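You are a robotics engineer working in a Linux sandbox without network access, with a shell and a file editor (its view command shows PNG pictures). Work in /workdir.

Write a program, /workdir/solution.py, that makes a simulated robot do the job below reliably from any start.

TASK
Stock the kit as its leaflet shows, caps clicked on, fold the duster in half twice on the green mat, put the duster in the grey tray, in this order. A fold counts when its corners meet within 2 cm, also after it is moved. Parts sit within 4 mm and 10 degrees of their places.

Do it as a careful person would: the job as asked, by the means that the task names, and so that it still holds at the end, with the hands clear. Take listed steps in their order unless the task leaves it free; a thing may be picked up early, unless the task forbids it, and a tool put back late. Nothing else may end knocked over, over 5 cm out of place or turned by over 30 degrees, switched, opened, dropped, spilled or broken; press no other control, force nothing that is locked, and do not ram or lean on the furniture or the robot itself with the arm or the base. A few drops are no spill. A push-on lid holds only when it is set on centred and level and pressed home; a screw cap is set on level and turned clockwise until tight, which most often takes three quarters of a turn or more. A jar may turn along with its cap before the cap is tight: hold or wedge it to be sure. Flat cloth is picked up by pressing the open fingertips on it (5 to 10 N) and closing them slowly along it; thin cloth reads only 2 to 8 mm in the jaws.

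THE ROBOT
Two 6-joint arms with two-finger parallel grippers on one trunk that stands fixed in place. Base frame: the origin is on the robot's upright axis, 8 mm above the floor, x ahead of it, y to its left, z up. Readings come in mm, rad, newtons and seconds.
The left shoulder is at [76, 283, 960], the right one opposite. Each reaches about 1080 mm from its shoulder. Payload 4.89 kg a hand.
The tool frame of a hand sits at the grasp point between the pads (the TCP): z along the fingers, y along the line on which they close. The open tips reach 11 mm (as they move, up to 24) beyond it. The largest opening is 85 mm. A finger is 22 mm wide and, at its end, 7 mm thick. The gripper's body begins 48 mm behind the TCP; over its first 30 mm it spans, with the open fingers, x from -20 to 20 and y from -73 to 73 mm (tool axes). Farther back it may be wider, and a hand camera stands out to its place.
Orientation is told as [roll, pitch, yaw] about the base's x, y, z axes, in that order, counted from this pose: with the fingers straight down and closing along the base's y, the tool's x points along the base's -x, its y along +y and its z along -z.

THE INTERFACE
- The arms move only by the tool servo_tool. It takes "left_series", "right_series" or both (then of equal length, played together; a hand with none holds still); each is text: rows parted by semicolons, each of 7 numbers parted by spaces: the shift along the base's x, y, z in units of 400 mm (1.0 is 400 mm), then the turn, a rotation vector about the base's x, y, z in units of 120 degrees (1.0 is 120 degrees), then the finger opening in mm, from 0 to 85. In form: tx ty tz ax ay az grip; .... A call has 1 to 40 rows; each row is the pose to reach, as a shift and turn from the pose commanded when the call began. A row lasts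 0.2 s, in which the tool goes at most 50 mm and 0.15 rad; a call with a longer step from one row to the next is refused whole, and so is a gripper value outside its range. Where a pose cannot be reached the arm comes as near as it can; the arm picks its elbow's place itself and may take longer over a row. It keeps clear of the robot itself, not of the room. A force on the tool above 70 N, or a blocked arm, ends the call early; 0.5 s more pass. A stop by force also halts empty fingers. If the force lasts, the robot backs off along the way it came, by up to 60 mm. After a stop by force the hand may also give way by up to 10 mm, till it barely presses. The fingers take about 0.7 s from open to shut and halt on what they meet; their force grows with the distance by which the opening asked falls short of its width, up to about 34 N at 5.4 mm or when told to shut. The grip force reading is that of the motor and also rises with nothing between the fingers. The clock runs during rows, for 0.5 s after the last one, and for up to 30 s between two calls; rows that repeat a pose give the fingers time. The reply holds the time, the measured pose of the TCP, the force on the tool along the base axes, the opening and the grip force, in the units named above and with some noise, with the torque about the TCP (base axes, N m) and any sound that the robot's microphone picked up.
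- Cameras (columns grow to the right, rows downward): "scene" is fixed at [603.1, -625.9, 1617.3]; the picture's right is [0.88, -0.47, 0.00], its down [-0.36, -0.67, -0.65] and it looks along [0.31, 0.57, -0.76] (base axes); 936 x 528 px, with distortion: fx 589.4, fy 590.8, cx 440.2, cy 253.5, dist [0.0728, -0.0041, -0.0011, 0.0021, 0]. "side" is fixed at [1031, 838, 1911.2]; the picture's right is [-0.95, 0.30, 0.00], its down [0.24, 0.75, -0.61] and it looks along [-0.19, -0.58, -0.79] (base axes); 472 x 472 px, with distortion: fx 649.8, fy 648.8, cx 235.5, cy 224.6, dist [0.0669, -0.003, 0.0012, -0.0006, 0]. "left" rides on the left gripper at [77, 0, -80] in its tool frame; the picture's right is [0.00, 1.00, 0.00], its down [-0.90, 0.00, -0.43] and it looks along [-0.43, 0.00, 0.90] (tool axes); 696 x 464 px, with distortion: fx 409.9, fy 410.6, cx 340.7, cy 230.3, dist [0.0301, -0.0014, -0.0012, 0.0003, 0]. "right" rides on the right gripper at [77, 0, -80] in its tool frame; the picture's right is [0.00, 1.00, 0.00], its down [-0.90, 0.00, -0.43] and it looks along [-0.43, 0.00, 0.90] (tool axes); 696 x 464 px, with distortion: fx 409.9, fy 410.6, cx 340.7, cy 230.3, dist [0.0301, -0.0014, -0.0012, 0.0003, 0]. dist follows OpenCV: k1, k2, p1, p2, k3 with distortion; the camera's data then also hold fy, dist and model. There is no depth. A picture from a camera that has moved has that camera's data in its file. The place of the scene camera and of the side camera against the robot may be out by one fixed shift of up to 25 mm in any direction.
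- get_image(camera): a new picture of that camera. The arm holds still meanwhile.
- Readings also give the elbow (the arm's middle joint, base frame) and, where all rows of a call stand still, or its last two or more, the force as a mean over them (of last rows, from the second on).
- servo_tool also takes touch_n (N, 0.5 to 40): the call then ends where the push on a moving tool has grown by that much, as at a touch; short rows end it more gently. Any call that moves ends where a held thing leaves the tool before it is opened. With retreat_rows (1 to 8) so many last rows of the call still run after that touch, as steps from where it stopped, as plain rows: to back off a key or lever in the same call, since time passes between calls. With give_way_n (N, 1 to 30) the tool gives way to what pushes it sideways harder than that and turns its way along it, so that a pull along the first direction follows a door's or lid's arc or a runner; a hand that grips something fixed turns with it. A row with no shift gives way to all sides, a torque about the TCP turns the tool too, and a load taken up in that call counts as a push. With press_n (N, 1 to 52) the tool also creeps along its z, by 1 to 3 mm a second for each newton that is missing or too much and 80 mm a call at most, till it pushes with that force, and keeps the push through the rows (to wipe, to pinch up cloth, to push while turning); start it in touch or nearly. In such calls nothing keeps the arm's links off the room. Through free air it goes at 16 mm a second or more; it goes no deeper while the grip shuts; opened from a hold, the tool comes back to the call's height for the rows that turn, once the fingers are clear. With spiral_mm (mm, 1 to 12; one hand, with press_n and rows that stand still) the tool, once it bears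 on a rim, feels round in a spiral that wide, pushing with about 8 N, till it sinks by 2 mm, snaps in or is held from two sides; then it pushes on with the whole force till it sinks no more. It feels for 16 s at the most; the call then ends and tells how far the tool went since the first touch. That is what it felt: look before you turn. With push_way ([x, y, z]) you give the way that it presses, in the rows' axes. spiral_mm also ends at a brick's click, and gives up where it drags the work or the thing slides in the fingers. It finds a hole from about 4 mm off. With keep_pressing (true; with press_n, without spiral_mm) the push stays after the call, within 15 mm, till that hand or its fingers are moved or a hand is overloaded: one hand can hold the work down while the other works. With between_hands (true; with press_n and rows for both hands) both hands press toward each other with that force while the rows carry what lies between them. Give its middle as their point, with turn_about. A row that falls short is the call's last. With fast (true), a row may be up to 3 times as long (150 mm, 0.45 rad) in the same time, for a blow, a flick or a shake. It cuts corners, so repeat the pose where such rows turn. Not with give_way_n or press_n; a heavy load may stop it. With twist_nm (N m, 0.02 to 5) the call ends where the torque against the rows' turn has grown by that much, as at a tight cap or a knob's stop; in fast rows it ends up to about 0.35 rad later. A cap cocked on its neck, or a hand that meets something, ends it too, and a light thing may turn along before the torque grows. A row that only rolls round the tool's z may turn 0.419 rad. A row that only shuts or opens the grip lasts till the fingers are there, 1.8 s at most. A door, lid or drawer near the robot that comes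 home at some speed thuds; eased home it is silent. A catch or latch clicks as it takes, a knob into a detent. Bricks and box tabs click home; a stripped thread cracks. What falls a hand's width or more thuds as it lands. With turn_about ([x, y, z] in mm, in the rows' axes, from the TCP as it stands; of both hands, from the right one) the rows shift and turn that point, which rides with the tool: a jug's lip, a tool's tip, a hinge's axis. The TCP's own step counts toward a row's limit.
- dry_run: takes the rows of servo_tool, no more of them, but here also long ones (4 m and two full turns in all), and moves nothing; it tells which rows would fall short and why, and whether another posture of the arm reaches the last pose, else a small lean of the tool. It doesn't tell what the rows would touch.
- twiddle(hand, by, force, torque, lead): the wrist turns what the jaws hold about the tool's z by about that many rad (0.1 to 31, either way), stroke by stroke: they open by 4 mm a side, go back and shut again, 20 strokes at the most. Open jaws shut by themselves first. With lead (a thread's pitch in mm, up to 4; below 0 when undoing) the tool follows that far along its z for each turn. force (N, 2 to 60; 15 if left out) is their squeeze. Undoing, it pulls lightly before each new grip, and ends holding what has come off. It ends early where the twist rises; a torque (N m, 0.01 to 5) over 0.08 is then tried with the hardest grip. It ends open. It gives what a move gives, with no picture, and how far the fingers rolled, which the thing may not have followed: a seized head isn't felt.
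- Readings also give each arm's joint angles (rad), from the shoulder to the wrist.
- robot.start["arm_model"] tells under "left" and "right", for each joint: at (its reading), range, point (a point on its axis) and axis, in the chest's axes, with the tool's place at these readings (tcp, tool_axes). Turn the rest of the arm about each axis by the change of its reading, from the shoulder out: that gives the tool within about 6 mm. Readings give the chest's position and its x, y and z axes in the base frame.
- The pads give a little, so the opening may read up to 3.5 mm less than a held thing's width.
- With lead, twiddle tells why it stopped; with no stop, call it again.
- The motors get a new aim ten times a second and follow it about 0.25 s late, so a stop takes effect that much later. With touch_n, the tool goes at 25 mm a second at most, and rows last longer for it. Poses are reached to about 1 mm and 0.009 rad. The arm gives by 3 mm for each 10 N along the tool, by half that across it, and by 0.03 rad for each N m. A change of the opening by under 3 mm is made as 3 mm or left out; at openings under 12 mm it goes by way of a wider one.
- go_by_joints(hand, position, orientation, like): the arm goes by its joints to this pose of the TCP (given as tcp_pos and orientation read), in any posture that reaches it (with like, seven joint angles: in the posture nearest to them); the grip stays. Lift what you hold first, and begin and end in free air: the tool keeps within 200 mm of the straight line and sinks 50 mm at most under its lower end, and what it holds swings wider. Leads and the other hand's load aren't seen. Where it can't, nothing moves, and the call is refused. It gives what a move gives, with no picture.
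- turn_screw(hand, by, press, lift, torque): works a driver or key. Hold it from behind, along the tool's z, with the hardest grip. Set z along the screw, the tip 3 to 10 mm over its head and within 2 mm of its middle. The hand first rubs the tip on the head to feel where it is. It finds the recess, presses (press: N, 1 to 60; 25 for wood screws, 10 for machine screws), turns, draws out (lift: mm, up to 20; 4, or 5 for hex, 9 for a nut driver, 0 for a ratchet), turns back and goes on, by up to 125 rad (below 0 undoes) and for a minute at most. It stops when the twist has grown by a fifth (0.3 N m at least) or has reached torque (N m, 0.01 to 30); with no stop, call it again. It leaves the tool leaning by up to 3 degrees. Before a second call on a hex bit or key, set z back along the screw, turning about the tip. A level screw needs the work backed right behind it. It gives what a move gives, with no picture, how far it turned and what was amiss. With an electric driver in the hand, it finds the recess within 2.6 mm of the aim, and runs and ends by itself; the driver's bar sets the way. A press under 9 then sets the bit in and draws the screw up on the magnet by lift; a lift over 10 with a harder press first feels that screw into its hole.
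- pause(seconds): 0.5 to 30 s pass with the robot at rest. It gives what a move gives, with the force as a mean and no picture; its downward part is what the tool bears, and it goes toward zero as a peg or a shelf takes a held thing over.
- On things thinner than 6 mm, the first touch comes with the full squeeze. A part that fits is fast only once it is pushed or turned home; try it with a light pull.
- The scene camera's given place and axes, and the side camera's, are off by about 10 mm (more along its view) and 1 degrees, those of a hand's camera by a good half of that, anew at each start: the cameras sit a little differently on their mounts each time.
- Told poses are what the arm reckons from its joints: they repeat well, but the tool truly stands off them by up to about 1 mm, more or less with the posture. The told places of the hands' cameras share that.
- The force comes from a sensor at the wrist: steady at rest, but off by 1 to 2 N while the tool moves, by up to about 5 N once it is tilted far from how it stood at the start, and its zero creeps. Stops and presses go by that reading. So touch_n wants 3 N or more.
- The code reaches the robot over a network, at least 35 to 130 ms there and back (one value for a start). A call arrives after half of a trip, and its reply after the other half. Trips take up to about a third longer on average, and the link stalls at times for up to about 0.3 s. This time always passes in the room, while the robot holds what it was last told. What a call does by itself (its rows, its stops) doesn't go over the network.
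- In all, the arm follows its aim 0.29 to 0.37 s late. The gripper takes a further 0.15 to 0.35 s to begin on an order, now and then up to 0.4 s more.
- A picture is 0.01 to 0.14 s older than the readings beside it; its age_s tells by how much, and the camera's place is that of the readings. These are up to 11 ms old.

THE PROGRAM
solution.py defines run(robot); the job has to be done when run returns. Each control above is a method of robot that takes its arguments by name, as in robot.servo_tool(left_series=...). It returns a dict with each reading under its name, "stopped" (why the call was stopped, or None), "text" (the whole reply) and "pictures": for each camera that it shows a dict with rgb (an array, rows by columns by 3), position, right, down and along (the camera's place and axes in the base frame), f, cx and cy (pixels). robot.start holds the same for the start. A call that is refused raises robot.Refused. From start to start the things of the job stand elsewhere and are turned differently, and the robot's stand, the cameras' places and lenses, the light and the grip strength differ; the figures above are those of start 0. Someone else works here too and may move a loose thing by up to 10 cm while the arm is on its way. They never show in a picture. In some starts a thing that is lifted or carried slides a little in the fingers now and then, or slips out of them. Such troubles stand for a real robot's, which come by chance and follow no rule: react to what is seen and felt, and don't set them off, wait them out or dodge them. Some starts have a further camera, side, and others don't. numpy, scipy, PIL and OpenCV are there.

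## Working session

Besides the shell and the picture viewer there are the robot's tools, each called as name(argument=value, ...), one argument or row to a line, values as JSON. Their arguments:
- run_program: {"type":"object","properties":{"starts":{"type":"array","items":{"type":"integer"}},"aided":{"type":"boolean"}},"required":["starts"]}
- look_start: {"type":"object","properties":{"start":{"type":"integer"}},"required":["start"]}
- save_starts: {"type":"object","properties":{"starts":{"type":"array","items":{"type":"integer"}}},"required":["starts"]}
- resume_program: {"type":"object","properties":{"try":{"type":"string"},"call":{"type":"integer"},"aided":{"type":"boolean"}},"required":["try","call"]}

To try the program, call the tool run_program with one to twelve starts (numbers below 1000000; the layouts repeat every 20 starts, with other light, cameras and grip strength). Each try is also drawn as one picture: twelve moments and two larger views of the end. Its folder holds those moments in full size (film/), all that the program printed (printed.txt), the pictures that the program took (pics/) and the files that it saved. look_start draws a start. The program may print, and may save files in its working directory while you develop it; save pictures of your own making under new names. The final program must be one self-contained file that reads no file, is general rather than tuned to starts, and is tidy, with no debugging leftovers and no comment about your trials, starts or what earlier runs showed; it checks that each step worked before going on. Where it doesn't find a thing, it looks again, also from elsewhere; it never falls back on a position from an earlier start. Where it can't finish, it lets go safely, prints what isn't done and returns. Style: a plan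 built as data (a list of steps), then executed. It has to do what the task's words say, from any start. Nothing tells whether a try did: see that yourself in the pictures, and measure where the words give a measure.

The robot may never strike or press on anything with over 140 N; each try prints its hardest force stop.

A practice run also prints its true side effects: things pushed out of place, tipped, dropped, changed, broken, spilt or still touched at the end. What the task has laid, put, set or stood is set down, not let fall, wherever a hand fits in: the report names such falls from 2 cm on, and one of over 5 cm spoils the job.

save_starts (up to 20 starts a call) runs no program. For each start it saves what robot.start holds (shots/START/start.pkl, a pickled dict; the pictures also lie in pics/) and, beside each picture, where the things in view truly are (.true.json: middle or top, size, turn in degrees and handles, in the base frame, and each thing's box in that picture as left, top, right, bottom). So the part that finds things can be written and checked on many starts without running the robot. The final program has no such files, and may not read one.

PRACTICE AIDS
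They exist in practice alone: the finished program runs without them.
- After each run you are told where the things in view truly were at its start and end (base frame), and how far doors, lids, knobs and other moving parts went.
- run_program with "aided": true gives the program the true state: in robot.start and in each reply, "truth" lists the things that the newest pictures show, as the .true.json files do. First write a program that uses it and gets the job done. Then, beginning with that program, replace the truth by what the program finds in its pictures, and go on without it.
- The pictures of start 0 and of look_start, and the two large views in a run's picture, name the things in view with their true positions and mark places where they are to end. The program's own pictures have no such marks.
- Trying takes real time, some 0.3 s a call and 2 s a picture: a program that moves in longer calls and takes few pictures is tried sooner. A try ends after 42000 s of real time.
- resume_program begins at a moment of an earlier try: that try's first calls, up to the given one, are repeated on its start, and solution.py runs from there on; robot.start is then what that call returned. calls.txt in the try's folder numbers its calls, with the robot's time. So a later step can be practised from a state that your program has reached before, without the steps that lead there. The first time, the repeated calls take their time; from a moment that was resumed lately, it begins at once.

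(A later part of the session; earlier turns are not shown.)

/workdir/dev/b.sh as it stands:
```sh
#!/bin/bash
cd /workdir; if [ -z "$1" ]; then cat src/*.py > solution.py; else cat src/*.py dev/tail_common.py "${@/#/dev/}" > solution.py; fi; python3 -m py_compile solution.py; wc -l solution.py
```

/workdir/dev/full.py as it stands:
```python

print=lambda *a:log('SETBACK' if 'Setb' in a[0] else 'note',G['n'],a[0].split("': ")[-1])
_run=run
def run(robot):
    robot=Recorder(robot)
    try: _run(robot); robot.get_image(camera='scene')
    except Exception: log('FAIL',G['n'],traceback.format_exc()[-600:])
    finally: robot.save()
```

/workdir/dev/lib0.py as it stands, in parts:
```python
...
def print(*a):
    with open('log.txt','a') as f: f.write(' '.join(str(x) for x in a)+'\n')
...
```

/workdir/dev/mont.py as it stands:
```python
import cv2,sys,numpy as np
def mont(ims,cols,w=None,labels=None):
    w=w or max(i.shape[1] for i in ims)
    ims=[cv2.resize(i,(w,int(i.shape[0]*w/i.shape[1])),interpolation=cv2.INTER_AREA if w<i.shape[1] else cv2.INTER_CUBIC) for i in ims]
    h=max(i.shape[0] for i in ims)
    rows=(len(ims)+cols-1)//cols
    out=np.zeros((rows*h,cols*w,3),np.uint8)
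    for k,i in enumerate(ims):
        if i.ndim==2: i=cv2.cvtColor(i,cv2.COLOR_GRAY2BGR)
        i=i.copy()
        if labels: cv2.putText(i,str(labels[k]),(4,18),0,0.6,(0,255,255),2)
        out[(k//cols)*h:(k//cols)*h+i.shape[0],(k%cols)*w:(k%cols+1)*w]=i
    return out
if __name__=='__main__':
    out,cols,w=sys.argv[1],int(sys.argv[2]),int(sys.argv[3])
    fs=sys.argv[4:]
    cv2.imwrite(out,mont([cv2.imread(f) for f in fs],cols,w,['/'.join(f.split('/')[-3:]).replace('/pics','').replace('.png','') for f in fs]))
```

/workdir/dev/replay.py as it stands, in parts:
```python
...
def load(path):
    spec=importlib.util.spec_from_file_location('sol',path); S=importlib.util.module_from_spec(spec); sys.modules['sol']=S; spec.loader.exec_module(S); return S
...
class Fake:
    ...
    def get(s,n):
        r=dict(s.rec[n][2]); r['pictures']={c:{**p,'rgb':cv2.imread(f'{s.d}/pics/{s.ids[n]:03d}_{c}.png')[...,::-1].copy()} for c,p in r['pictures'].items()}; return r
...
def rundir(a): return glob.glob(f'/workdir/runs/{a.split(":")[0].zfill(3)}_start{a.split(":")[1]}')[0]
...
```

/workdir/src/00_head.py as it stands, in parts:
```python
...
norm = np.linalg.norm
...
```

run_program(
  starts=[1004,1005,1006,1007,1008,1009,1011,1012,1014,1016,1017,1018],
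)

```text
start 1004: the program ran to its end; ended at 656 s after 396 calls; force stops 0; side effects: none; picture: runs/063_start1004/film.png
truly, at the start (base frame, mm): contact cleaner bottle middle [626.0, 589.0, 773.0], turned -76.0 degrees; screen cleaner bottle middle [403.0, 317.0, 773.0], turned 67.0 degrees; swab tube middle [437.0, 425.0, 773.0], turned -132.0 degrees; soft brush middle [539.0, 464.0, 791.0], turned -72.0 degrees; brass brush middle [596.0, 483.0, 791.0], turned -72.0 degrees; contact pen middle [653.0, 502.0, 788.0], turned -72.0 degrees; bottle cap middle [523.0, 596.0, 742.0], turned 77.0 degrees; bottle cap middle [838.0, 622.0, 742.0], turned 82.0 degrees; bottle cap middle [386.0, 500.0, 742.0], turned 22.0 degrees; pen cap middle [485.0, 540.0, 742.0], turned -31.0 degrees; duster middle [730.0, -69.0, 735.0], its own corners [[509.0, 4.0, 735.0], [649.0, -292.0, 734.0], [946.0, -138.0, 735.0], [816.0, 134.0, 734.0]], 96% lying open; green mat top [727.0, -81.0, 733.0], turned -77.0 degrees; grey tray top [582.0, 255.0, 737.0], turned -77.0 degrees; brush holder middle [596.0, 483.0, 747.0], turned -72.0 degrees; small microphone middle [509.0, 664.0, 748.0], turned -75.0 degrees; small microphone middle [400.0, 638.0, 748.0], turned -80.0 degrees
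truly, at the end (base frame, mm): contact cleaner bottle middle [707.0, 381.0, 781.0], turned -95.0 degrees; screen cleaner bottle middle [717.0, 336.0, 781.0], turned 1.0 degrees; swab tube middle [726.0, 295.0, 781.0], turned 138.0 degrees; soft brush middle [735.0, 261.0, 793.0], turned -150.0 degrees; brass brush middle [742.0, 230.0, 793.0], turned -137.0 degrees; contact pen middle [750.0, 194.0, 790.0], turned -152.0 degrees; bottle cap middle [707.0, 381.0, 818.0], turned 5.0 degrees; bottle cap middle [717.0, 336.0, 818.0], turned 39.0 degrees; bottle cap middle [726.0, 295.0, 818.0], turned -69.0 degrees; pen cap middle [750.0, 194.0, 832.0], turned -74.0 degrees; duster middle [575.0, 245.0, 740.0], its own corners [[520.0, 148.0, 738.0], [524.0, 143.0, 742.0], [527.0, 146.0, 741.0], [528.0, 147.0, 739.0]], 26% lying open; green mat top [727.0, -81.0, 733.0], turned -77.0 degrees; grey tray top [582.0, 255.0, 737.0], turned -77.0 degrees; small microphone middle [400.0, 638.0, 748.0], turned -80.0 degrees; small microphone middle [509.0, 664.0, 748.0], turned -75.0 degrees; brush holder middle [596.0, 483.0, 747.0], turned -72.0 degrees
The job is done.

start 1005: the program ran to its end; ended at 668 s after 391 calls; force stops 0; side effects: none; picture: runs/063_start1005/film.png
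truly, at the start (base frame, mm): contact cleaner bottle middle [393.0, 719.0, 782.0], turned 56.0 degrees; screen cleaner bottle middle [656.0, 662.0, 782.0], turned -172.0 degrees; swab tube middle [569.0, 651.0, 782.0], turned 145.0 degrees; soft brush middle [552.0, 573.0, 800.0], turned -75.0 degrees; brass brush middle [610.0, 588.0, 800.0], turned -75.0 degrees; contact pen middle [668.0, 604.0, 797.0], turned -75.0 degrees; bottle cap middle [373.0, 446.0, 751.0], turned 172.0 degrees; bottle cap middle [611.0, 733.0, 751.0], turned 28.0 degrees; bottle cap middle [478.0, 615.0, 751.0], turned -98.0 degrees; pen cap middle [445.0, 561.0, 751.0], turned 56.0 degrees; duster middle [699.0, 55.0, 745.0], its own corners [[478.0, 130.0, 744.0], [616.0, -167.0, 744.0], [915.0, -14.0, 744.0], [786.0, 258.0, 744.0]], 97% lying open; green mat top [690.0, 63.0, 743.0], turned -76.0 degrees; grey tray top [542.0, 397.0, 746.0], turned -76.0 degrees; spare battery pack middle [314.0, 892.0, 785.0], turned -76.0 degrees; small microphone middle [357.0, 779.0, 757.0], turned -79.0 degrees; spare battery pack middle [364.0, 904.0, 785.0], turned -76.0 degrees
truly, at the end (base frame, mm): contact cleaner bottle middle [666.0, 524.0, 790.0], turned -5.0 degrees; screen cleaner bottle middle [677.0, 478.0, 790.0], turned -141.0 degrees; swab tube middle [686.0, 439.0, 790.0], turned 7.0 degrees; soft brush middle [695.0, 405.0, 802.0], turned -165.0 degrees; brass brush middle [702.0, 374.0, 802.0], turned -153.0 degrees; contact pen middle [711.0, 339.0, 799.0], turned -166.0 degrees; bottle cap middle [686.0, 439.0, 827.0], turned -140.0 degrees; bottle cap middle [677.0, 478.0, 827.0], turned 58.0 degrees; bottle cap middle [666.0, 524.0, 827.0], turned -62.0 degrees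; pen cap middle [711.0, 339.0, 841.0], turned -121.0 degrees; duster middle [537.0, 384.0, 750.0], its own corners [[487.0, 286.0, 747.0], [487.0, 280.0, 752.0], [491.0, 282.0, 750.0], [495.0, 284.0, 749.0]], 26% lying open; green mat top [690.0, 63.0, 743.0], turned -76.0 degrees; grey tray top [542.0, 397.0, 746.0], turned -76.0 degrees; brush holder middle [610.0, 588.0, 756.0], turned -75.0 degrees; cleaning kit middle [574.0, 405.0, 762.0], turned -76.0 degrees; small microphone middle [357.0, 779.0, 757.0], turned -79.0 degrees
The job is done.

start 1006: the program ran to its end; ended at 676 s after 398 calls; force stops 0; side effects: none; picture: runs/063_start1006/film.png
truly, at the start (base frame, mm): contact cleaner bottle middle [689.0, 378.0, 768.0], turned -43.0 degrees; screen cleaner bottle middle [802.0, 341.0, 768.0], turned -76.0 degrees; swab tube middle [796.0, 428.0, 768.0], turned -179.0 degrees; soft brush middle [891.0, 352.0, 786.0], turned -73.0 degrees; brass brush middle [948.0, 369.0, 786.0], turned -73.0 degrees; contact pen middle [1005.0, 387.0, 783.0], turned -73.0 degrees; bottle cap middle [876.0, 452.0, 737.0], turned 137.0 degrees; bottle cap middle [709.0, 432.0, 737.0], turned -166.0 degrees; bottle cap middle [704.0, 312.0, 737.0], turned -113.0 degrees; pen cap middle [973.0, 492.0, 737.0], turned -152.0 degrees; duster middle [881.0, -184.0, 730.0], its own corners [[683.0, -62.0, 730.0], [750.0, -382.0, 729.0], [1076.0, -301.0, 729.0], [1011.0, -6.0, 729.0]], 96% lying open; green mat top [878.0, -197.0, 728.0], turned -87.0 degrees; grey tray top [794.0, 159.0, 732.0], turned -87.0 degrees; small microphone middle [683.0, 569.0, 743.0], turned -90.0 degrees; spare battery pack middle [662.0, 688.0, 771.0],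 turned -87.0 degrees
truly, at the end (base frame, mm): contact cleaner bottle middle [939.0, 260.0, 776.0], turned -46.0 degrees; screen cleaner bottle middle [941.0, 215.0, 776.0], turned -148.0 degrees; swab tube middle [943.0, 173.0, 776.0], turned 85.0 degrees; soft brush middle [946.0, 139.0, 788.0], turned -163.0 degrees; brass brush middle [948.0, 107.0, 788.0], turned -31.0 degrees; contact pen middle [949.0, 72.0, 785.0], turned -40.0 degrees; bottle cap middle [939.0, 260.0, 813.0], turned 83.0 degrees; bottle cap middle [941.0, 215.0, 813.0], turned 128.0 degrees; bottle cap middle [943.0, 173.0, 813.0], turned -113.0 degrees; pen cap middle [949.0, 72.0, 826.0], turned -124.0 degrees; duster middle [782.0, 145.0, 735.0], its own corners [[706.0, 66.0, 733.0], [708.0, 58.0, 738.0], [713.0, 60.0, 736.0], [712.0, 62.0, 734.0]], 26% lying open; green mat top [878.0, -197.0, 728.0], turned -87.0 degrees; grey tray top [794.0, 159.0, 732.0], turned -87.0 degrees; spare battery pack middle [662.0, 688.0, 771.0], turned -87.0 degrees; small microphone middle [683.0, 569.0, 743.0], turned -90.0 degrees; spare battery pack middle [713.0, 690.0, 771.0], turned -87.0 degrees
The job is done.

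start 1007: the program ran to its end; ended at 679 s after 413 calls; force stops 0; side effects: none; picture: runs/063_start1007/film.png
truly, at the start (base frame, mm): contact cleaner bottle middle [684.0, 343.0, 779.0], turned -180.0 degrees; screen cleaner bottle middle [878.0, 428.0, 779.0], turned -48.0 degrees; swab tube middle [793.0, 368.0, 779.0], turned 138.0 degrees; soft brush middle [706.0, 282.0, 797.0], turned -99.0 degrees; brass brush middle [765.0, 272.0, 797.0], turned -99.0 degrees; contact pen middle [824.0, 263.0, 794.0], turned -99.0 degrees; bottle cap middle [630.0, 353.0, 748.0], turned 55.0 degrees; bottle cap middle [723.0, 391.0, 748.0], turned -125.0 degrees; bottle cap middle [550.0, 418.0, 748.0], turned -56.0 degrees; pen cap middle [858.0, 322.0, 748.0], turned -59.0 degrees; duster middle [606.0, -241.0, 741.0], its own corners [[437.0, -81.0, 741.0], [438.0, -408.0, 740.0], [773.0, -395.0, 740.0], [770.0, -93.0, 740.0]], 97% lying open; green mat top [604.0, -227.0, 739.0], turned -99.0 degrees; grey tray top [598.0, 138.0, 743.0], turned -99.0 degrees; small microphone middle [577.0, 563.0, 753.0], turned -102.0 degrees; small microphone middle [687.0, 545.0, 753.0], turned -97.0 degrees; brush holder middle [765.0, 272.0, 753.0], turned -99.0 degrees
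truly, at the end (base frame, mm): contact cleaner bottle middle [762.0, 207.0, 787.0], turned 161.0 degrees; screen cleaner bottle middle [753.0, 162.0, 787.0], turned -138.0 degrees; swab tube middle [747.0, 120.0, 787.0], turned 37.0 degrees; soft brush middle [742.0, 86.0, 799.0], turned 175.0 degrees; brass brush middle [736.0, 54.0, 799.0], turned -172.0 degrees; contact pen middle [730.0, 19.0, 796.0], turned 177.0 degrees; bottle cap middle [762.0, 207.0, 824.0], turned 85.0 degrees; bottle cap middle [753.0, 162.0, 824.0], turned 133.0 degrees; bottle cap middle [747.0, 120.0, 824.0], turned -146.0 degrees; pen cap middle [730.0, 19.0, 837.0], turned -152.0 degrees; duster middle [593.0, 135.0, 746.0], its own corners [[514.0, 60.0, 744.0], [507.0, 56.0, 748.0], [513.0, 55.0, 746.0], [520.0, 56.0, 745.0]], 26% lying open; green mat top [604.0, -227.0, 739.0], turned -99.0 degrees; grey tray top [598.0, 138.0, 743.0], turned -99.0 degrees; small microphone middle [577.0, 563.0, 753.0], turned -102.0 degrees; spare battery pack middle [581.0, 683.0, 782.0], turned -99.0 degrees; spare battery pack middle [633.0, 675.0, 782.0], turned -99.0 degrees
The job is done.

start 1008: the program ran to its end; ended at 750 s after 452 calls; force stops 0; side effects: none; picture: runs/063_start1008/film.png
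truly, at the start (base frame, mm): contact cleaner bottle middle [787.0, 483.0, 767.0], turned 37.0 degrees; screen cleaner bottle middle [688.0, 348.0, 767.0], turned -172.0 degrees; swab tube middle [686.0, 457.0, 767.0], turned -144.0 degrees; soft brush middle [869.0, 310.0, 785.0], turned -74.0 degrees; brass brush middle [926.0, 327.0, 785.0], turned -74.0 degrees; contact pen middle [984.0, 344.0, 782.0], turned -74.0 degrees; bottle cap middle [981.0, 420.0, 736.0], turned -128.0 degrees; bottle cap middle [807.0, 400.0, 736.0], turned 3.0 degrees; bottle cap middle [808.0, 306.0, 736.0], turned -161.0 degrees; pen cap middle [752.0, 416.0, 736.0], turned 36.0 degrees; duster middle [839.0, -201.0, 730.0], its own corners [[643.0, -76.0, 729.0], [705.0, -397.0, 729.0], [1032.0, -321.0, 729.0], [973.0, -25.0, 729.0]], 97% lying open; green mat top [840.0, -227.0, 728.0], turned -89.0 degrees; grey tray top [767.0, 131.0, 731.0], turned -89.0 degrees; small microphone middle [668.0, 545.0, 742.0], turned -92.0 degrees; spare battery pack middle [650.0, 664.0, 770.0], turned -89.0 degrees; spare battery pack middle [702.0, 665.0, 770.0], turned -89.0 degrees
truly, at the end (base frame, mm): contact cleaner bottle middle [914.0, 228.0, 775.0], turned 12.0 degrees; screen cleaner bottle middle [915.0, 183.0, 775.0], turned 110.0 degrees; swab tube middle [916.0, 141.0, 775.0], turned 113.0 degrees; soft brush middle [917.0, 107.0, 787.0], turned -152.0 degrees; brass brush middle [918.0, 74.0, 787.0], turned -164.0 degrees; contact pen middle [918.0, 39.0, 784.0], turned -161.0 degrees; bottle cap middle [915.0, 183.0, 812.0], turned -152.0 degrees; bottle cap middle [914.0, 228.0, 812.0], turned -63.0 degrees; bottle cap middle [916.0, 141.0, 812.0], turned 134.0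 degrees; pen cap middle [918.0, 39.0, 826.0], turned -152.0 degrees; duster middle [760.0, 119.0, 734.0], its own corners [[692.0, 30.0, 732.0], [689.0, 28.0, 737.0], [693.0, 30.0, 736.0], [696.0, 31.0, 734.0]], 26% lying open; green mat top [840.0, -227.0, 728.0], turned -89.0 degrees; grey tray top [767.0, 131.0, 731.0], turned -89.0 degrees; spare battery pack middle [650.0, 664.0, 770.0], turned -89.0 degrees; small microphone middle [668.0, 545.0, 742.0], turned -92.0 degrees; spare battery pack middle [702.0, 665.0, 770.0], turned -89.0 degrees
Setback in the step 'fit the bottle cap at socket 1': the bottle cap is not in the jaws
Setback in the step 'fit the pen cap at socket 6': there is no way to grasp the pen cap
The job is done.

start 1009: the program ran to its end; ended at 677 s after 391 calls; force stops 0; side effects: none; picture: runs/063_start1009/film.png
truly, at the start (base frame, mm): contact cleaner bottle middle [712.0, 433.0, 768.0], turned -86.0 degrees; screen cleaner bottle middle [661.0, 417.0, 768.0], turned 10.0 degrees; swab tube middle [680.0, 310.0, 768.0], turned -78.0 degrees; soft brush middle [817.0, 335.0, 786.0], turned -82.0 degrees; brass brush middle [876.0, 343.0, 786.0], turned -82.0 degrees; contact pen middle [936.0, 352.0, 783.0], turned -82.0 degrees; bottle cap middle [724.0, 316.0, 737.0], turned 105.0 degrees; bottle cap middle [569.0, 345.0, 737.0], turned -106.0 degrees; bottle cap middle [861.0, 453.0, 737.0], turned 58.0 degrees; pen cap middle [551.0, 406.0, 737.0], turned 22.0 degrees; duster middle [845.0, -194.0, 730.0], its own corners [[633.0, -97.0, 730.0], [738.0, -407.0, 729.0], [1052.0, -287.0, 730.0], [953.0, -2.0, 729.0]], 96% lying open; green mat top [850.0, -186.0, 728.0], turned -83.0 degrees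; grey tray top [744.0, 164.0, 732.0], turned -83.0 degrees; small microphone middle [606.0, 566.0, 743.0], turned -86.0 degrees; spare battery pack middle [577.0, 683.0, 771.0], turned -83.0 degrees; spare battery pack middle [628.0, 689.0, 771.0], turned -83.0 degrees
truly, at the end (base frame, mm): contact cleaner bottle middle [881.0, 275.0, 776.0], turned -135.0 degrees; screen cleaner bottle middle [887.0, 229.0, 776.0], turned -68.0 degrees; swab tube middle [892.0, 188.0, 776.0], turned -156.0 degrees; soft brush middle [895.0, 153.0, 788.0], turned -160.0 degrees; brass brush middle [899.0, 122.0, 788.0], turned -165.0 degrees; contact pen middle [904.0, 86.0, 785.0], turned -162.0 degrees; bottle cap middle [892.0, 188.0, 813.0], turned 124.0 degrees; bottle cap middle [887.0, 229.0, 813.0], turned -165.0 degrees; bottle cap middle [881.0, 275.0, 813.0], turned 4.0 degrees; pen cap middle [904.0, 86.0, 827.0], turned -111.0 degrees; duster middle [739.0, 154.0, 735.0], its own corners [[676.0, 63.0, 733.0], [679.0, 57.0, 738.0], [684.0, 58.0, 736.0], [683.0, 59.0, 734.0]], 26% lying open; green mat top [850.0, -186.0, 728.0], turned -83.0 degrees; grey tray top [744.0, 164.0, 732.0], turned -83.0 degrees; small microphone middle [606.0, 566.0, 743.0], turned -86.0 degrees; spare battery pack middle [680.0, 696.0, 771.0], turned -83.0 degrees; small microphone middle [717.0, 579.0, 743.0], turned -81.0 degrees
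The job is done.

start 1011: the program ran to its end; ended at 743 s after 432 calls; force stops 0; side effects: none; picture: runs/063_start1011/film.png
truly, at the start (base frame, mm): contact cleaner bottle middle [669.0, 621.0, 780.0], turned -77.0 degrees; screen cleaner bottle middle [433.0, 568.0, 780.0], turned 1.0 degrees; swab tube middle [505.0, 443.0, 780.0], turned -102.0 degrees; soft brush middle [621.0, 439.0, 798.0], turned -58.0 degrees; brass brush middle [672.0, 471.0, 798.0], turned -58.0 degrees; contact pen middle [723.0, 503.0, 795.0], turned -58.0 degrees; bottle cap middle [434.0, 512.0, 749.0], turned -92.0 degrees; bottle cap middle [534.0, 544.0, 749.0], turned -16.0 degrees; bottle cap middle [609.0, 572.0, 749.0], turned 38.0 degrees; pen cap middle [611.0, 626.0, 749.0], turned 29.0 degrees; duster middle [755.0, -78.0, 743.0], its own corners [[537.0, 3.0, 742.0], [666.0, -298.0, 742.0], [969.0, -154.0, 742.0], [848.0, 122.0, 742.0]], 97% lying open; green mat top [756.0, -78.0, 741.0], turned -77.0 degrees; grey tray top [611.0, 258.0, 744.0], turned -77.0 degrees; small microphone middle [429.0, 642.0, 755.0], turned -80.0 degrees; small microphone middle [538.0, 667.0, 755.0], turned -75.0 degrees; spare battery pack middle [437.0, 767.0, 783.0], turned -77.0 degrees
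truly, at the end (base frame, mm): contact cleaner bottle middle [736.0, 383.0, 788.0], turned -101.0 degrees; screen cleaner bottle middle [746.0, 339.0, 788.0], turned -102.0 degrees; swab tube middle [756.0, 298.0, 788.0], turned 168.0 degrees; soft brush middle [763.0, 264.0, 800.0], turned -130.0 degrees; brass brush middle [771.0, 233.0, 800.0], turned -130.0 degrees; contact pen middle [779.0, 199.0, 797.0], turned -134.0 degrees; bottle cap middle [756.0, 298.0, 825.0], turned 178.0 degrees; bottle cap middle [746.0, 339.0, 825.0], turned -19.0 degrees; bottle cap middle [736.0, 383.0, 825.0], turned -43.0 degrees; pen cap middle [779.0, 199.0, 839.0], turned -158.0 degrees; duster middle [606.0, 246.0, 748.0], its own corners [[559.0, 147.0, 745.0], [557.0, 142.0, 750.0], [563.0, 143.0, 748.0], [566.0, 145.0, 746.0]], 26% lying open; green mat top [756.0, -78.0, 741.0], turned -77.0 degrees; grey tray top [611.0, 258.0, 744.0], turned -77.0 degrees; small microphone middle [429.0, 642.0, 755.0], turned -80.0 degrees; small microphone middle [538.0, 667.0, 755.0], turned -75.0 degrees; spare battery pack middle [386.0, 755.0, 783.0], turned -77.0 degrees
Setback in the step 'fit the bottle cap at socket 2': the bottle cap is not in the jaws
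The job is done.

start 1012: the program ran to its end; ended at 650 s after 396 calls; force stops 0; side effects: none; picture: runs/063_start1012/film.png
truly, at the start (base frame, mm): contact cleaner bottle middle [540.0, 505.0, 782.0], turned -143.0 degrees; screen cleaner bottle middle [668.0, 554.0, 782.0], turned 175.0 degrees; swab tube middle [608.0, 555.0, 782.0], turned 59.0 degrees; soft brush middle [689.0, 410.0, 800.0], turned -78.0 degrees; brass brush middle [748.0, 422.0, 800.0], turned -78.0 degrees; contact pen middle [806.0, 434.0, 797.0], turned -78.0 degrees; bottle cap middle [484.0, 244.0, 751.0], turned -153.0 degrees; bottle cap middle [577.0, 452.0, 751.0], turned 100.0 degrees; bottle cap middle [524.0, 413.0, 751.0], turned 31.0 degrees; pen cap middle [629.0, 452.0, 751.0], turned -89.0 degrees; duster middle [776.0, -107.0, 744.0], its own corners [[565.0, -7.0, 744.0], [668.0, -318.0, 743.0], [982.0, -201.0, 744.0], [886.0, 85.0, 743.0]], 97% lying open; green mat top [779.0, -134.0, 743.0], turned -80.0 degrees; grey tray top [652.0, 209.0, 746.0], turned -80.0 degrees; small microphone middle [491.0, 602.0, 757.0], turned -83.0 degrees; small microphone middle [601.0, 622.0, 757.0], turned -78.0 degrees; spare battery pack middle [506.0, 727.0, 785.0], turned -80.0 degrees
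truly, at the end (base frame, mm): contact cleaner bottle middle [783.0, 328.0, 790.0], turned -167.0 degrees; screen cleaner bottle middle [791.0, 283.0, 790.0], turned 96.0 degrees; swab tube middle [799.0, 241.0, 790.0], turned -34.0 degrees; soft brush middle [805.0, 208.0, 802.0], turned -157.0 degrees; brass brush middle [811.0, 177.0, 802.0], turned -161.0 degrees; contact pen middle [816.0, 141.0, 799.0], turned -153.0 degrees; bottle cap middle [799.0, 241.0, 827.0], turned 151.0 degrees; bottle cap middle [783.0, 328.0, 827.0], turned 45.0 degrees; bottle cap middle [791.0, 283.0, 827.0], turned -29.0 degrees; pen cap middle [816.0, 141.0, 841.0], turned -76.0 degrees; duster middle [645.0, 204.0, 750.0], its own corners [[594.0, 107.0, 747.0], [590.0, 102.0, 752.0], [596.0, 103.0, 750.0], [600.0, 105.0, 748.0]], 26% lying open; green mat top [779.0, -134.0, 743.0], turned -80.0 degrees; grey tray top [652.0, 209.0, 746.0], turned -80.0 degrees; small microphone middle [491.0, 602.0, 757.0], turned -83.0 degrees; spare battery pack middle [455.0, 718.0, 785.0], turned -80.0 degrees; small microphone middle [601.0, 622.0, 757.0], turned -78.0 degrees
The job is done.

start 1014: the program ran to its end; ended at 658 s after 399 calls; force stops 0; side effects: none; picture: runs/063_start1014/film.png
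truly, at the start (base frame, mm): contact cleaner bottle middle [538.0, 260.0, 777.0], turned 92.0 degrees; screen cleaner bottle middle [615.0, 291.0, 777.0], turned -157.0 degrees; swab tube middle [932.0, 198.0, 777.0], turned -75.0 degrees; soft brush middle [700.0, 261.0, 795.0], turned -134.0 degrees; brass brush middle [744.0, 220.0, 795.0], turned -134.0 degrees; contact pen middle [787.0, 179.0, 792.0], turned -134.0 degrees; bottle cap middle [859.0, 192.0, 746.0], turned -73.0 degrees; bottle cap middle [627.0, 356.0, 746.0], turned -21.0 degrees; bottle cap middle [497.0, 128.0, 746.0], turned 77.0 degrees; pen cap middle [739.0, 336.0, 746.0], turned -98.0 degrees; duster middle [607.0, -305.0, 739.0], its own corners [[459.0, -125.0, 739.0], [419.0, -450.0, 738.0], [753.0, -479.0, 738.0], [788.0, -179.0, 738.0]], 96% lying open; green mat top [599.0, -330.0, 737.0], turned -105.0 degrees; grey tray top [628.0, 35.0, 741.0], turned -105.0 degrees; brush holder middle [744.0, 220.0, 751.0], turned -134.0 degrees; small microphone middle [646.0, 459.0, 752.0], turned -108.0 degrees; small microphone middle [754.0, 431.0, 752.0], turned -103.0 degrees
truly, at the end (base frame, mm): contact cleaner bottle middle [796.0, 86.0, 785.0], turned 81.0 degrees; screen cleaner bottle middle [785.0, 44.0, 785.0], turned 119.0 degrees; swab tube middle [774.0, 3.0, 785.0], turned -172.0 degrees; soft brush middle [765.0, -31.0, 797.0], turned 136.0 degrees; brass brush middle [757.0, -62.0, 797.0], turned 154.0 degrees; contact pen middle [748.0, -96.0, 794.0], turned 135.0 degrees; bottle cap middle [796.0, 86.0, 822.0], turned -128.0 degrees; bottle cap middle [785.0, 44.0, 822.0], turned -98.0 degrees; bottle cap middle [774.0, 3.0, 822.0], turned 10.0 degrees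; pen cap middle [748.0, -96.0, 836.0], turned -158.0 degrees; duster middle [619.0, 28.0, 744.0], its own corners [[530.0, -38.0, 742.0], [527.0, -40.0, 746.0], [532.0, -42.0, 745.0], [534.0, -41.0, 743.0]], 26% lying open; green mat top [599.0, -330.0, 737.0], turned -105.0 degrees; grey tray top [627.0, 35.0, 741.0], turned -105.0 degrees; spare battery pack middle [662.0, 579.0, 780.0], turned -105.0 degrees; small microphone middle [646.0, 459.0, 752.0], turned -108.0 degrees; spare battery pack middle [712.0, 566.0, 780.0], turned -105.0 degrees
The job is done.

start 1016: the program ran to its end; ended at 514 s after 344 calls; force stops 0; side effects: none; picture: runs/063_start1016/film.png
truly, at the start (base frame, mm): contact cleaner bottle middle [683.0, 311.0, 771.0], turned -150.0 degrees; screen cleaner bottle middle [835.0, 400.0, 771.0], turned 3.0 degrees; swab tube middle [979.0, 285.0, 771.0], turned 10.0 degrees; soft brush middle [781.0, 259.0, 789.0], turned -94.0 degrees; brass brush middle [840.0, 255.0, 789.0], turned -94.0 degrees; contact pen middle [900.0, 251.0, 786.0], turned -94.0 degrees; bottle cap middle [718.0, 427.0, 740.0], turned -1.0 degrees; bottle cap middle [713.0, 383.0, 740.0], turned 153.0 degrees; bottle cap middle [619.0, 307.0, 740.0], turned -80.0 degrees; pen cap middle [809.0, 332.0, 740.0], turned -10.0 degrees; duster middle [706.0, -277.0, 733.0], its own corners [[535.0, -119.0, 733.0], [540.0, -446.0, 732.0], [875.0, -428.0, 732.0], [868.0, -127.0, 732.0]], 97% lying open; green mat top [707.0, -277.0, 731.0], turned -99.0 degrees; grey tray top [700.0, 89.0, 735.0], turned -99.0 degrees; small microphone middle [677.0, 513.0, 746.0], turned -102.0 degrees; brush holder middle [840.0, 255.0, 745.0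], turned -94.0 degrees; small microphone middle [788.0, 496.0, 746.0], turned -97.0 degrees
truly, at the end (base frame, mm): contact cleaner bottle middle [862.0, 158.0, 779.0], turned -161.0 degrees; screen cleaner bottle middle [855.0, 113.0, 779.0], turned -81.0 degrees; swab tube middle [849.0, 71.0, 779.0], turned 88.0 degrees; soft brush middle [843.0, 38.0, 791.0], turned -179.0 degrees; brass brush middle [838.0, 6.0, 791.0], turned 176.0 degrees; contact pen middle [832.0, -29.0, 788.0], turned -28.0 degrees; bottle cap middle [855.0, 113.0, 816.0], turned -80.0 degrees; bottle cap middle [862.0, 158.0, 816.0], turned 49.0 degrees; bottle cap middle [849.0, 71.0, 816.0], turned -155.0 degrees; pen cap middle [809.0, 332.0, 740.0], turned -10.0 degrees; duster middle [706.0, -277.0, 733.0], its own corners [[535.0, -119.0, 733.0], [540.0, -446.0, 732.0], [875.0, -428.0, 732.0], [868.0, -127.0, 732.0]], 97% lying open; green mat top [707.0, -277.0, 731.0], turned -99.0 degrees; grey tray top [700.0, 89.0, 735.0], turned -99.0 degrees; spare battery pack middle [681.0, 634.0, 774.0], turned -99.0 degrees; small microphone middle [677.0, 513.0, 746.0], turned -102.0 degrees; spare battery pack middle [733.0, 626.0, 774.0], turned -99.0 degrees
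Setback in the step 'fit the pen cap at socket 6': there is no way to grasp the pen cap
Setback in the step 'fit the pen cap at socket 6': there is no way to grasp the pen cap
Setback in the step 'fit the pen cap at socket 6': there is no way to grasp the pen cap
Setback in the step 'fit the pen cap at socket 6': there is no way to grasp the pen cap
Not done: fit the pen cap at socket 6; find the duster; fold the duster in half; fold the duster in half again; lay the duster in the tray.

start 1017: the program ran to its end; ended at 658 s after 399 calls; force stops 0; side effects: none; picture: runs/063_start1017/film.png
truly, at the start (base frame, mm): contact cleaner bottle middle [670.0, 396.0, 770.0], turned 18.0 degrees; screen cleaner bottle middle [806.0, 422.0, 770.0], turned 2.0 degrees; swab tube middle [723.0, 390.0, 770.0], turned 104.0 degrees; soft brush middle [641.0, 298.0, 788.0], turned -88.0 degrees; brass brush middle [701.0, 300.0, 788.0], turned -88.0 degrees; contact pen middle [761.0, 302.0, 785.0], turned -88.0 degrees; bottle cap middle [777.0, 364.0, 739.0], turned 106.0 degrees; bottle cap middle [469.0, 274.0, 739.0], turned -22.0 degrees; bottle cap middle [618.0, 386.0, 739.0], turned 22.0 degrees; pen cap middle [566.0, 302.0, 739.0], turned -30.0 degrees; duster middle [671.0, -243.0, 732.0], its own corners [[475.0, -118.0, 732.0], [537.0, -439.0, 731.0], [864.0, -363.0, 732.0], [805.0, -68.0, 731.0]], 97% lying open; green mat top [672.0, -243.0, 731.0], turned -89.0 degrees; grey tray top [601.0, 116.0, 734.0], turned -89.0 degrees; small microphone middle [505.0, 530.0, 745.0], turned -92.0 degrees; brush holder middle [701.0, 300.0, 744.0], turned -88.0 degrees; small microphone middle [617.0, 531.0, 745.0], turned -87.0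 degrees
truly, at the end (base frame, mm): contact cleaner bottle middle [751.0, 213.0, 778.0], turned -1.0 degrees; screen cleaner bottle middle [751.0, 167.0, 778.0], turned -82.0 degrees; swab tube middle [752.0, 124.0, 778.0], turned 20.0 degrees; soft brush middle [751.0, 90.0, 790.0], turned -159.0 degrees; brass brush middle [752.0, 57.0, 790.0], turned -154.0 degrees; contact pen middle [753.0, 21.0, 787.0], turned -166.0 degrees; bottle cap middle [751.0, 167.0, 815.0], turned -24.0 degrees; bottle cap middle [752.0, 124.0, 815.0], turned -64.0 degrees; bottle cap middle [751.0, 213.0, 815.0], turned -21.0 degrees; pen cap middle [753.0, 21.0, 829.0], turned -125.0 degrees; duster middle [593.0, 109.0, 738.0], its own corners [[524.0, 25.0, 735.0], [519.0, 22.0, 739.0], [524.0, 22.0, 738.0], [529.0, 24.0, 736.0]], 26% lying open; green mat top [672.0, -243.0, 731.0], turned -89.0 degrees; grey tray top [602.0, 116.0, 734.0], turned -89.0 degrees; spare battery pack middle [488.0, 649.0, 773.0], turned -89.0 degrees; spare battery pack middle [540.0, 650.0, 773.0], turned -89.0 degrees; small microphone middle [505.0, 530.0, 745.0], turned -92.0 degrees
The job is done.

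start 1018: the program ran to its end; ended at 741 s after 435 calls; force stops 0; side effects: none; picture: runs/063_start1018/film.png
truly, at the start (base frame, mm): contact cleaner bottle middle [480.0, 579.0, 773.0], turned 156.0 degrees; screen cleaner bottle middle [450.0, 515.0, 773.0], turned 2.0 degrees; swab tube middle [609.0, 620.0, 773.0], turned -115.0 degrees; soft brush middle [535.0, 520.0, 791.0], turned -93.0 degrees; brass brush middle [595.0, 517.0, 791.0], turned -93.0 degrees; contact pen middle [655.0, 514.0, 788.0], turned -93.0 degrees; bottle cap middle [356.0, 443.0, 742.0], turned 29.0 degrees; bottle cap middle [484.0, 642.0, 742.0], turned -59.0 degrees; bottle cap middle [719.0, 585.0, 742.0], turned 129.0 degrees; pen cap middle [746.0, 482.0, 742.0], turned 56.0 degrees; duster middle [649.0, -12.0, 735.0], its own corners [[436.0, 83.0, 735.0], [546.0, -226.0, 734.0], [858.0, -101.0, 734.0], [755.0, 182.0, 734.0]], 96% lying open; green mat top [645.0, -25.0, 733.0], turned -81.0 degrees; grey tray top [522.0, 319.0, 737.0], turned -81.0 degrees; brush holder middle [595.0, 517.0, 747.0], turned -93.0 degrees; small microphone middle [365.0, 714.0, 748.0], turned -84.0 degrees; small microphone middle [476.0, 732.0, 748.0], turned -79.0 degrees
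truly, at the end (base frame, mm): contact cleaner bottle middle [654.0, 436.0, 781.0], turned 170.0 degrees; screen cleaner bottle middle [661.0, 391.0, 781.0], turned 51.0 degrees; swab tube middle [668.0, 350.0, 781.0], turned 141.0 degrees; soft brush middle [674.0, 315.0, 793.0], turned 171.0 degrees; brass brush middle [680.0, 284.0, 793.0], turned -171.0 degrees; contact pen middle [686.0, 249.0, 790.0], turned -171.0 degrees; bottle cap middle [668.0, 350.0, 818.0], turned -37.0 degrees; bottle cap middle [654.0, 436.0, 818.0], turned -57.0 degrees; bottle cap middle [661.0, 391.0, 818.0], turned 178.0 degrees; pen cap middle [686.0, 249.0, 832.0], turned -157.0 degrees; duster middle [514.0, 311.0, 740.0], its own corners [[454.0, 220.0, 738.0], [453.0, 213.0, 743.0], [457.0, 215.0, 741.0], [458.0, 218.0, 740.0]], 26% lying open; green mat top [645.0, -25.0, 733.0], turned -81.0 degrees; grey tray top [522.0, 319.0, 737.0], turned -81.0 degrees; brush holder middle [595.0, 517.0, 747.0], turned -93.0 degrees; small microphone middle [476.0, 732.0, 748.0], turned -79.0 degrees; small microphone middle [365.0, 714.0, 748.0], turned -84.0 degrees
Setback in the step 'fit the pen cap at socket 6': the pen cap is not in the jaws
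The job is done.
```

```bash
cd /workdir/runs; for d in 063_*; do echo $d; cat $d/printed.txt; done
```

```text
063_start1004
The job is done.
063_start1005
The job is done.
063_start1006
The job is done.
063_start1007
The job is done.
063_start1008
Setback in the step 'fit the bottle cap at socket 1': the bottle cap is not in the jaws
Setback in the step 'fit the pen cap at socket 6': there is no way to grasp the pen cap
The job is done.
063_start1009
The job is done.
063_start1011
Setback in the step 'fit the bottle cap at socket 2': the bottle cap is not in the jaws
The job is done.
063_start1012
The job is done.
063_start1014
The job is done.
063_start1016
Setback in the step 'fit the pen cap at socket 6': there is no way to grasp the pen cap
Setback in the step 'fit the pen cap at socket 6': there is no way to grasp the pen cap
Setback in the step 'fit the pen cap at socket 6': there is no way to grasp the pen cap
Setback in the step 'fit the pen cap at socket 6': there is no way to grasp the pen cap
Not done: fit the pen cap at socket 6; find the duster; fold the duster in half; fold the duster in half again; lay the duster in the tray.
063_start1017
The job is done.
063_start1018
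Setback in the step 'fit the pen cap at socket 6': the pen cap is not in the jaws
The job is done.
```

```bash
cd /workdir/dev; cat > b1.py <<'E'
_bp=build_plan
def build_plan(rig): return _bp(rig)[:-4]
E
./b.sh c_common.py full.py b1.py
```

```text
1750 solution.py
```

run_program(
  starts=[1016,1008,1011,1018],
  aided=true,
)

```text
start 1016: the program ran to its end; ended at 486 s after 320 calls; force stops 0; side effects: none; picture: runs/064_start1016/film.png
truly, at the start (base frame, mm): contact cleaner bottle middle [683.0, 311.0, 771.0], turned -150.0 degrees; screen cleaner bottle middle [835.0, 400.0, 771.0], turned 3.0 degrees; swab tube middle [979.0, 285.0, 771.0], turned 10.0 degrees; soft brush middle [781.0, 259.0, 789.0], turned -94.0 degrees; brass brush middle [840.0, 255.0, 789.0], turned -94.0 degrees; contact pen middle [900.0, 251.0, 786.0], turned -94.0 degrees; bottle cap middle [718.0, 427.0, 740.0], turned -1.0 degrees; bottle cap middle [713.0, 383.0, 740.0], turned 153.0 degrees; bottle cap middle [619.0, 307.0, 740.0], turned -80.0 degrees; pen cap middle [809.0, 332.0, 740.0], turned -10.0 degrees; duster middle [706.0, -277.0, 733.0], its own corners [[535.0, -119.0, 733.0], [540.0, -446.0, 732.0], [875.0, -428.0, 732.0], [868.0, -127.0, 732.0]], 97% lying open; green mat top [707.0, -277.0, 731.0], turned -99.0 degrees; grey tray top [700.0, 89.0, 735.0], turned -99.0 degrees; small microphone middle [677.0, 513.0, 746.0], turned -102.0 degrees; brush holder middle [840.0, 255.0, 745.0], turned -94.0 degrees; small microphone middle [788.0, 496.0, 746.0], turned -97.0 degrees
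truly, at the end (base frame, mm): contact cleaner bottle middle [862.0, 159.0, 779.0], turned -159.0 degrees; screen cleaner bottle middle [855.0, 113.0, 779.0], turned -81.0 degrees; swab tube middle [849.0, 72.0, 779.0], turned -86.0 degrees; soft brush middle [843.0, 37.0, 791.0], turned -178.0 degrees; brass brush middle [838.0, 6.0, 791.0], turned 175.0 degrees; contact pen middle [832.0, -29.0, 788.0], turned -22.0 degrees; bottle cap middle [855.0, 113.0, 816.0], turned -80.0 degrees; bottle cap middle [862.0, 159.0, 816.0], turned 50.0 degrees; bottle cap middle [849.0, 72.0, 816.0], turned -156.0 degrees; pen cap middle [809.0, 332.0, 740.0], turned -10.0 degrees; duster middle [706.0, -277.0, 733.0], its own corners [[535.0, -119.0, 733.0], [540.0, -446.0, 732.0], [875.0, -428.0, 732.0], [868.0, -127.0, 732.0]], 97% lying open; green mat top [707.0, -277.0, 731.0], turned -99.0 degrees; grey tray top [700.0, 89.0, 735.0], turned -99.0 degrees; spare battery pack middle [681.0, 634.0, 774.0], turned -99.0 degrees; small microphone middle [677.0, 513.0, 746.0], turned -102.0 degrees; spare battery pack middle [733.0, 626.0, 774.0], turned -99.0 degrees

start 1008: the program ran to its end; ended at 449 s after 287 calls; force stops 0; side effects: none; picture: runs/064_start1008/film.png
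truly, at the start (base frame, mm): contact cleaner bottle middle [787.0, 483.0, 767.0], turned 37.0 degrees; screen cleaner bottle middle [688.0, 348.0, 767.0], turned -172.0 degrees; swab tube middle [686.0, 457.0, 767.0], turned -144.0 degrees; soft brush middle [869.0, 310.0, 785.0], turned -74.0 degrees; brass brush middle [926.0, 327.0, 785.0], turned -74.0 degrees; contact pen middle [984.0, 344.0, 782.0], turned -74.0 degrees; bottle cap middle [981.0, 420.0, 736.0], turned -128.0 degrees; bottle cap middle [807.0, 400.0, 736.0], turned 3.0 degrees; bottle cap middle [808.0, 306.0, 736.0], turned -161.0 degrees; pen cap middle [752.0, 416.0, 736.0], turned 36.0 degrees; duster middle [839.0, -201.0, 730.0], its own corners [[643.0, -76.0, 729.0], [705.0, -397.0, 729.0], [1032.0, -321.0, 729.0], [973.0, -25.0, 729.0]], 97% lying open; green mat top [840.0, -227.0, 728.0], turned -89.0 degrees; grey tray top [767.0, 131.0, 731.0], turned -89.0 degrees; small microphone middle [668.0, 545.0, 742.0], turned -92.0 degrees; spare battery pack middle [650.0, 664.0, 770.0], turned -89.0 degrees; spare battery pack middle [702.0, 665.0, 770.0], turned -89.0 degrees
truly, at the end (base frame, mm): contact cleaner bottle middle [914.0, 229.0, 775.0], turned 13.0 degrees; screen cleaner bottle middle [915.0, 183.0, 775.0], turned 110.0 degrees; swab tube middle [916.0, 141.0, 775.0], turned 113.0 degrees; soft brush middle [917.0, 106.0, 787.0], turned -151.0 degrees; brass brush middle [918.0, 76.0, 787.0], turned -19.0 degrees; contact pen middle [918.0, 39.0, 784.0], turned -159.0 degrees; bottle cap middle [915.0, 183.0, 812.0], turned -152.0 degrees; bottle cap middle [914.0, 229.0, 812.0], turned -45.0 degrees; bottle cap middle [916.0, 141.0, 812.0], turned 134.0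 degrees; pen cap middle [918.0, 39.0, 826.0], turned -128.0 degrees; duster middle [839.0, -201.0, 730.0], its own corners [[643.0, -76.0, 729.0], [705.0, -397.0, 729.0], [1032.0, -321.0, 729.0], [973.0, -25.0, 729.0]], 97% lying open; green mat top [840.0, -227.0, 728.0], turned -89.0 degrees; grey tray top [767.0, 131.0, 731.0], turned -89.0 degrees; spare battery pack middle [650.0, 664.0, 770.0], turned -89.0 degrees; small microphone middle [668.0, 545.0, 742.0], turned -92.0 degrees; spare battery pack middle [702.0, 665.0, 770.0], turned -89.0 degrees

start 1011: the program ran to its end; ended at 462 s after 287 calls; force stops 0; side effects: none; picture: runs/064_start1011/film.png
truly, at the start (base frame, mm): contact cleaner bottle middle [669.0, 621.0, 780.0], turned -77.0 degrees; screen cleaner bottle middle [433.0, 568.0, 780.0], turned 1.0 degrees; swab tube middle [505.0, 443.0, 780.0], turned -102.0 degrees; soft brush middle [621.0, 439.0, 798.0], turned -58.0 degrees; brass brush middle [672.0, 471.0, 798.0], turned -58.0 degrees; contact pen middle [723.0, 503.0, 795.0], turned -58.0 degrees; bottle cap middle [434.0, 512.0, 749.0], turned -92.0 degrees; bottle cap middle [534.0, 544.0, 749.0], turned -16.0 degrees; bottle cap middle [609.0, 572.0, 749.0], turned 38.0 degrees; pen cap middle [611.0, 626.0, 749.0], turned 29.0 degrees; duster middle [755.0, -78.0, 743.0], its own corners [[537.0, 3.0, 742.0], [666.0, -298.0, 742.0], [969.0, -154.0, 742.0], [848.0, 122.0, 742.0]], 97% lying open; green mat top [756.0, -78.0, 741.0], turned -77.0 degrees; grey tray top [611.0, 258.0, 744.0], turned -77.0 degrees; small microphone middle [429.0, 642.0, 755.0], turned -80.0 degrees; small microphone middle [538.0, 667.0, 755.0], turned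 -75.0 degrees; spare battery pack middle [437.0, 767.0, 783.0], turned -77.0 degrees
truly, at the end (base frame, mm): contact cleaner bottle middle [735.0, 383.0, 788.0], turned -101.0 degrees; screen cleaner bottle middle [746.0, 339.0, 788.0], turned -101.0 degrees; swab tube middle [756.0, 298.0, 788.0], turned 168.0 degrees; soft brush middle [764.0, 264.0, 800.0], turned -130.0 degrees; brass brush middle [771.0, 233.0, 800.0], turned -130.0 degrees; contact pen middle [779.0, 199.0, 797.0], turned -134.0 degrees; bottle cap middle [756.0, 298.0, 825.0], turned 178.0 degrees; bottle cap middle [746.0, 339.0, 825.0], turned -94.0 degrees; bottle cap middle [735.0, 383.0, 825.0], turned -40.0 degrees; pen cap middle [779.0, 199.0, 839.0], turned -161.0 degrees; duster middle [755.0, -78.0, 743.0], its own corners [[537.0, 3.0, 742.0], [666.0, -298.0, 742.0], [969.0, -154.0, 742.0], [848.0, 122.0, 742.0]], 97% lying open; green mat top [756.0, -78.0, 741.0], turned -77.0 degrees; grey tray top [611.0, 258.0, 744.0], turned -77.0 degrees; small microphone middle [429.0, 642.0, 755.0], turned -80.0 degrees; small microphone middle [538.0, 667.0, 755.0], turned -75.0 degrees; spare battery pack middle [386.0, 755.0, 783.0], turned -77.0 degrees

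start 1018: the program ran to its end; ended at 485 s after 307 calls; force stops 0; side effects: none; picture: runs/064_start1018/film.png
truly, at the start (base frame, mm): contact cleaner bottle middle [480.0, 579.0, 773.0], turned 156.0 degrees; screen cleaner bottle middle [450.0, 515.0, 773.0], turned 2.0 degrees; swab tube middle [609.0, 620.0, 773.0], turned -115.0 degrees; soft brush middle [535.0, 520.0, 791.0], turned -93.0 degrees; brass brush middle [595.0, 517.0, 791.0], turned -93.0 degrees; contact pen middle [655.0, 514.0, 788.0], turned -93.0 degrees; bottle cap middle [356.0, 443.0, 742.0], turned 29.0 degrees; bottle cap middle [484.0, 642.0, 742.0], turned -59.0 degrees; bottle cap middle [719.0, 585.0, 742.0], turned 129.0 degrees; pen cap middle [746.0, 482.0, 742.0], turned 56.0 degrees; duster middle [649.0, -12.0, 735.0], its own corners [[436.0, 83.0, 735.0], [546.0, -226.0, 734.0], [858.0, -101.0, 734.0], [755.0, 182.0, 734.0]], 96% lying open; green mat top [645.0, -25.0, 733.0], turned -81.0 degrees; grey tray top [522.0, 319.0, 737.0], turned -81.0 degrees; brush holder middle [595.0, 517.0, 747.0], turned -93.0 degrees; small microphone middle [365.0, 714.0, 748.0], turned -84.0 degrees; small microphone middle [476.0, 732.0, 748.0], turned -79.0 degrees
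truly, at the end (base frame, mm): contact cleaner bottle middle [654.0, 437.0, 781.0], turned 173.0 degrees; screen cleaner bottle middle [662.0, 391.0, 781.0], turned 51.0 degrees; swab tube middle [668.0, 350.0, 781.0], turned 136.0 degrees; soft brush middle [674.0, 315.0, 793.0], turned 171.0 degrees; brass brush middle [680.0, 284.0, 793.0], turned -170.0 degrees; contact pen middle [686.0, 248.0, 790.0], turned 175.0 degrees; bottle cap middle [668.0, 350.0, 818.0], turned -37.0 degrees; bottle cap middle [662.0, 391.0, 818.0], turned -37.0 degrees; bottle cap middle [654.0, 437.0, 818.0], turned 160.0 degrees; pen cap middle [686.0, 248.0, 832.0], turned -72.0 degrees; duster middle [649.0, -12.0, 735.0], its own corners [[436.0, 83.0, 735.0], [546.0, -226.0, 734.0], [858.0, -101.0, 734.0], [755.0, 182.0, 734.0]], 96% lying open; green mat top [645.0, -25.0, 733.0], turned -81.0 degrees; grey tray top [522.0, 319.0, 737.0], turned -81.0 degrees; brush holder middle [595.0, 517.0, 747.0], turned -93.0 degrees; small microphone middle [476.0, 732.0, 748.0], turned -79.0 degrees; small microphone middle [365.0, 714.0, 748.0], turned -84.0 degrees
```

```bash
cd /workdir/runs; for d in 064_* 059_start200; do echo $d; grep -B3 -A3 -m2 SETBACK $d/log.txt | cut -c1-170; done
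```

```text
064_start1008
064_start1011
064_start1016
  lower 232 0.0 [-0.3 -1.  -0.1] tilt 0/0
  track 237 5 [0.91 0.86 0.85 0.56 0.76 0.62] [-0.72  0.68 -0.09] -0.1 [ 0.2  0.1 -0.1] tilt 0/0 
  bore 240 1.15 [-4.7  0.7  3.4] tilt 90/180 yaw -10.0/112
SETBACK 240 there is no way to grasp the pen cap
  track 244 None [0.85 1.   0.99 0.47 0.68 0.75] [-0.14  1.03 -0.09] -0.3  
survey 262 1 pen cap [-4.5  0.3  3.4] tilt 90/0 yaw -10.0/-76
  bore 265 1.14 [-4.7  0.6  3.4] tilt 90/180 yaw -10.0/109
SETBACK 265 there is no way to grasp the pen cap
  track 269 None [0.88 1.   0.99 0.48 0.63 0.74] [-0.08  1.01 -0.09] -0.2  
survey 287 1 pen cap [-4.2  0.3  3.4] tilt 90/0 yaw -10.0/-76
  bore 290 1.16 [-4.3  0.6  3.4] tilt 90/180 yaw -10.0/111
064_start1018
059_start200
  lower 239 -0.1 [-0.3  2.1 -0.3] tilt 1/1
  track 244 5 [0.   0.   0.   0.55 0.6  0.78] [-0.5   1.41 -0.17] 0.3 [-1.3  1.9 -0.2] tilt 0/0 
  bore 247 0.92 [ 1.1  2.9 -0.1] tilt 90/90 yaw -120.0/61
SETBACK 254 the pen cap is not in the jaws
  track 259 None [0.99 0.94 0.99 0.6  0.6  0.73] [ 0.35  2.08 -0.17] 0.2  
survey 277 1 
  bore 280 0.53 [ 1.5  1.  -1.3] tilt 89/90 yaw -90.0/-3
```

```bash
cd /workdir/dev; cat > tb.py <<'E'
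import sys,pickle,glob,numpy as np
from replay import rundir
for job in sys.argv[1:]:
    d=rundir(job); f=job.split(':'); a,b=map(int,f[2].split('-')); name=f[3] if len(f)>3 else None
    R=pickle.load(open(d+'/rec.pkl','rb')); print(job)
    for n in range(a,min(b+1,len(R))):
        k,kw,r=R[n]
        if k=='pause': continue
        p=np.array(r['left_tcp_pos']); T=[t for t in r.get('truth') or [] if t['name']==name]
        t=min(T,key=lambda t:np.linalg.norm(t['centre']-p)) if T else None
        print(n,k[:3],{x:y for x,y in kw.items() if 'series' not in x} or '',p.tolist(),np.round(r['left_orientation'],2).tolist(),'F',r['left_ft_force'],'w',r['left_gripper_width'],(r['stopped'] or '')[:40],[l for l in r['text'].split('\n') if l.startswith('heard')] or '',(t['centre'],t['yaw'],t['tilt']) if t else '')
E
python3 tb.py "059:200:245-256:pen cap"; for s in 1008 1011 1018; do head -c 600 ../runs/063_start$s/calls.txt | head -3; done
```

```text
059:200:245-256:pen cap
245 ser  [594.1, 283.2, 839.6] [0.64, -0.06, -0.08] F [0.0, -0.2, -0.5] w 22.3   ([583.0, 360.0, 746.0], -120.0, 90)
1 3.0 s servo_tool
2 5.6 s servo_tool
3 6.6 s pause
1 3.6 s servo_tool
2 6.2 s servo_tool
3 7.3 s pause
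1 3.8 s servo_tool
2 5.8 s servo_tool
3 6.9 s pauseTraceback (most recent call last):
  File "/workdir/dev/tb.py", line 9, in <module>
    p=np.array(r['left_tcp_pos']); T=[t for t in r.get('truth') or [] if t['name']==name]
               ~^^^^^^^^^^^^^^^^
KeyError: 'left_tcp_pos'
```

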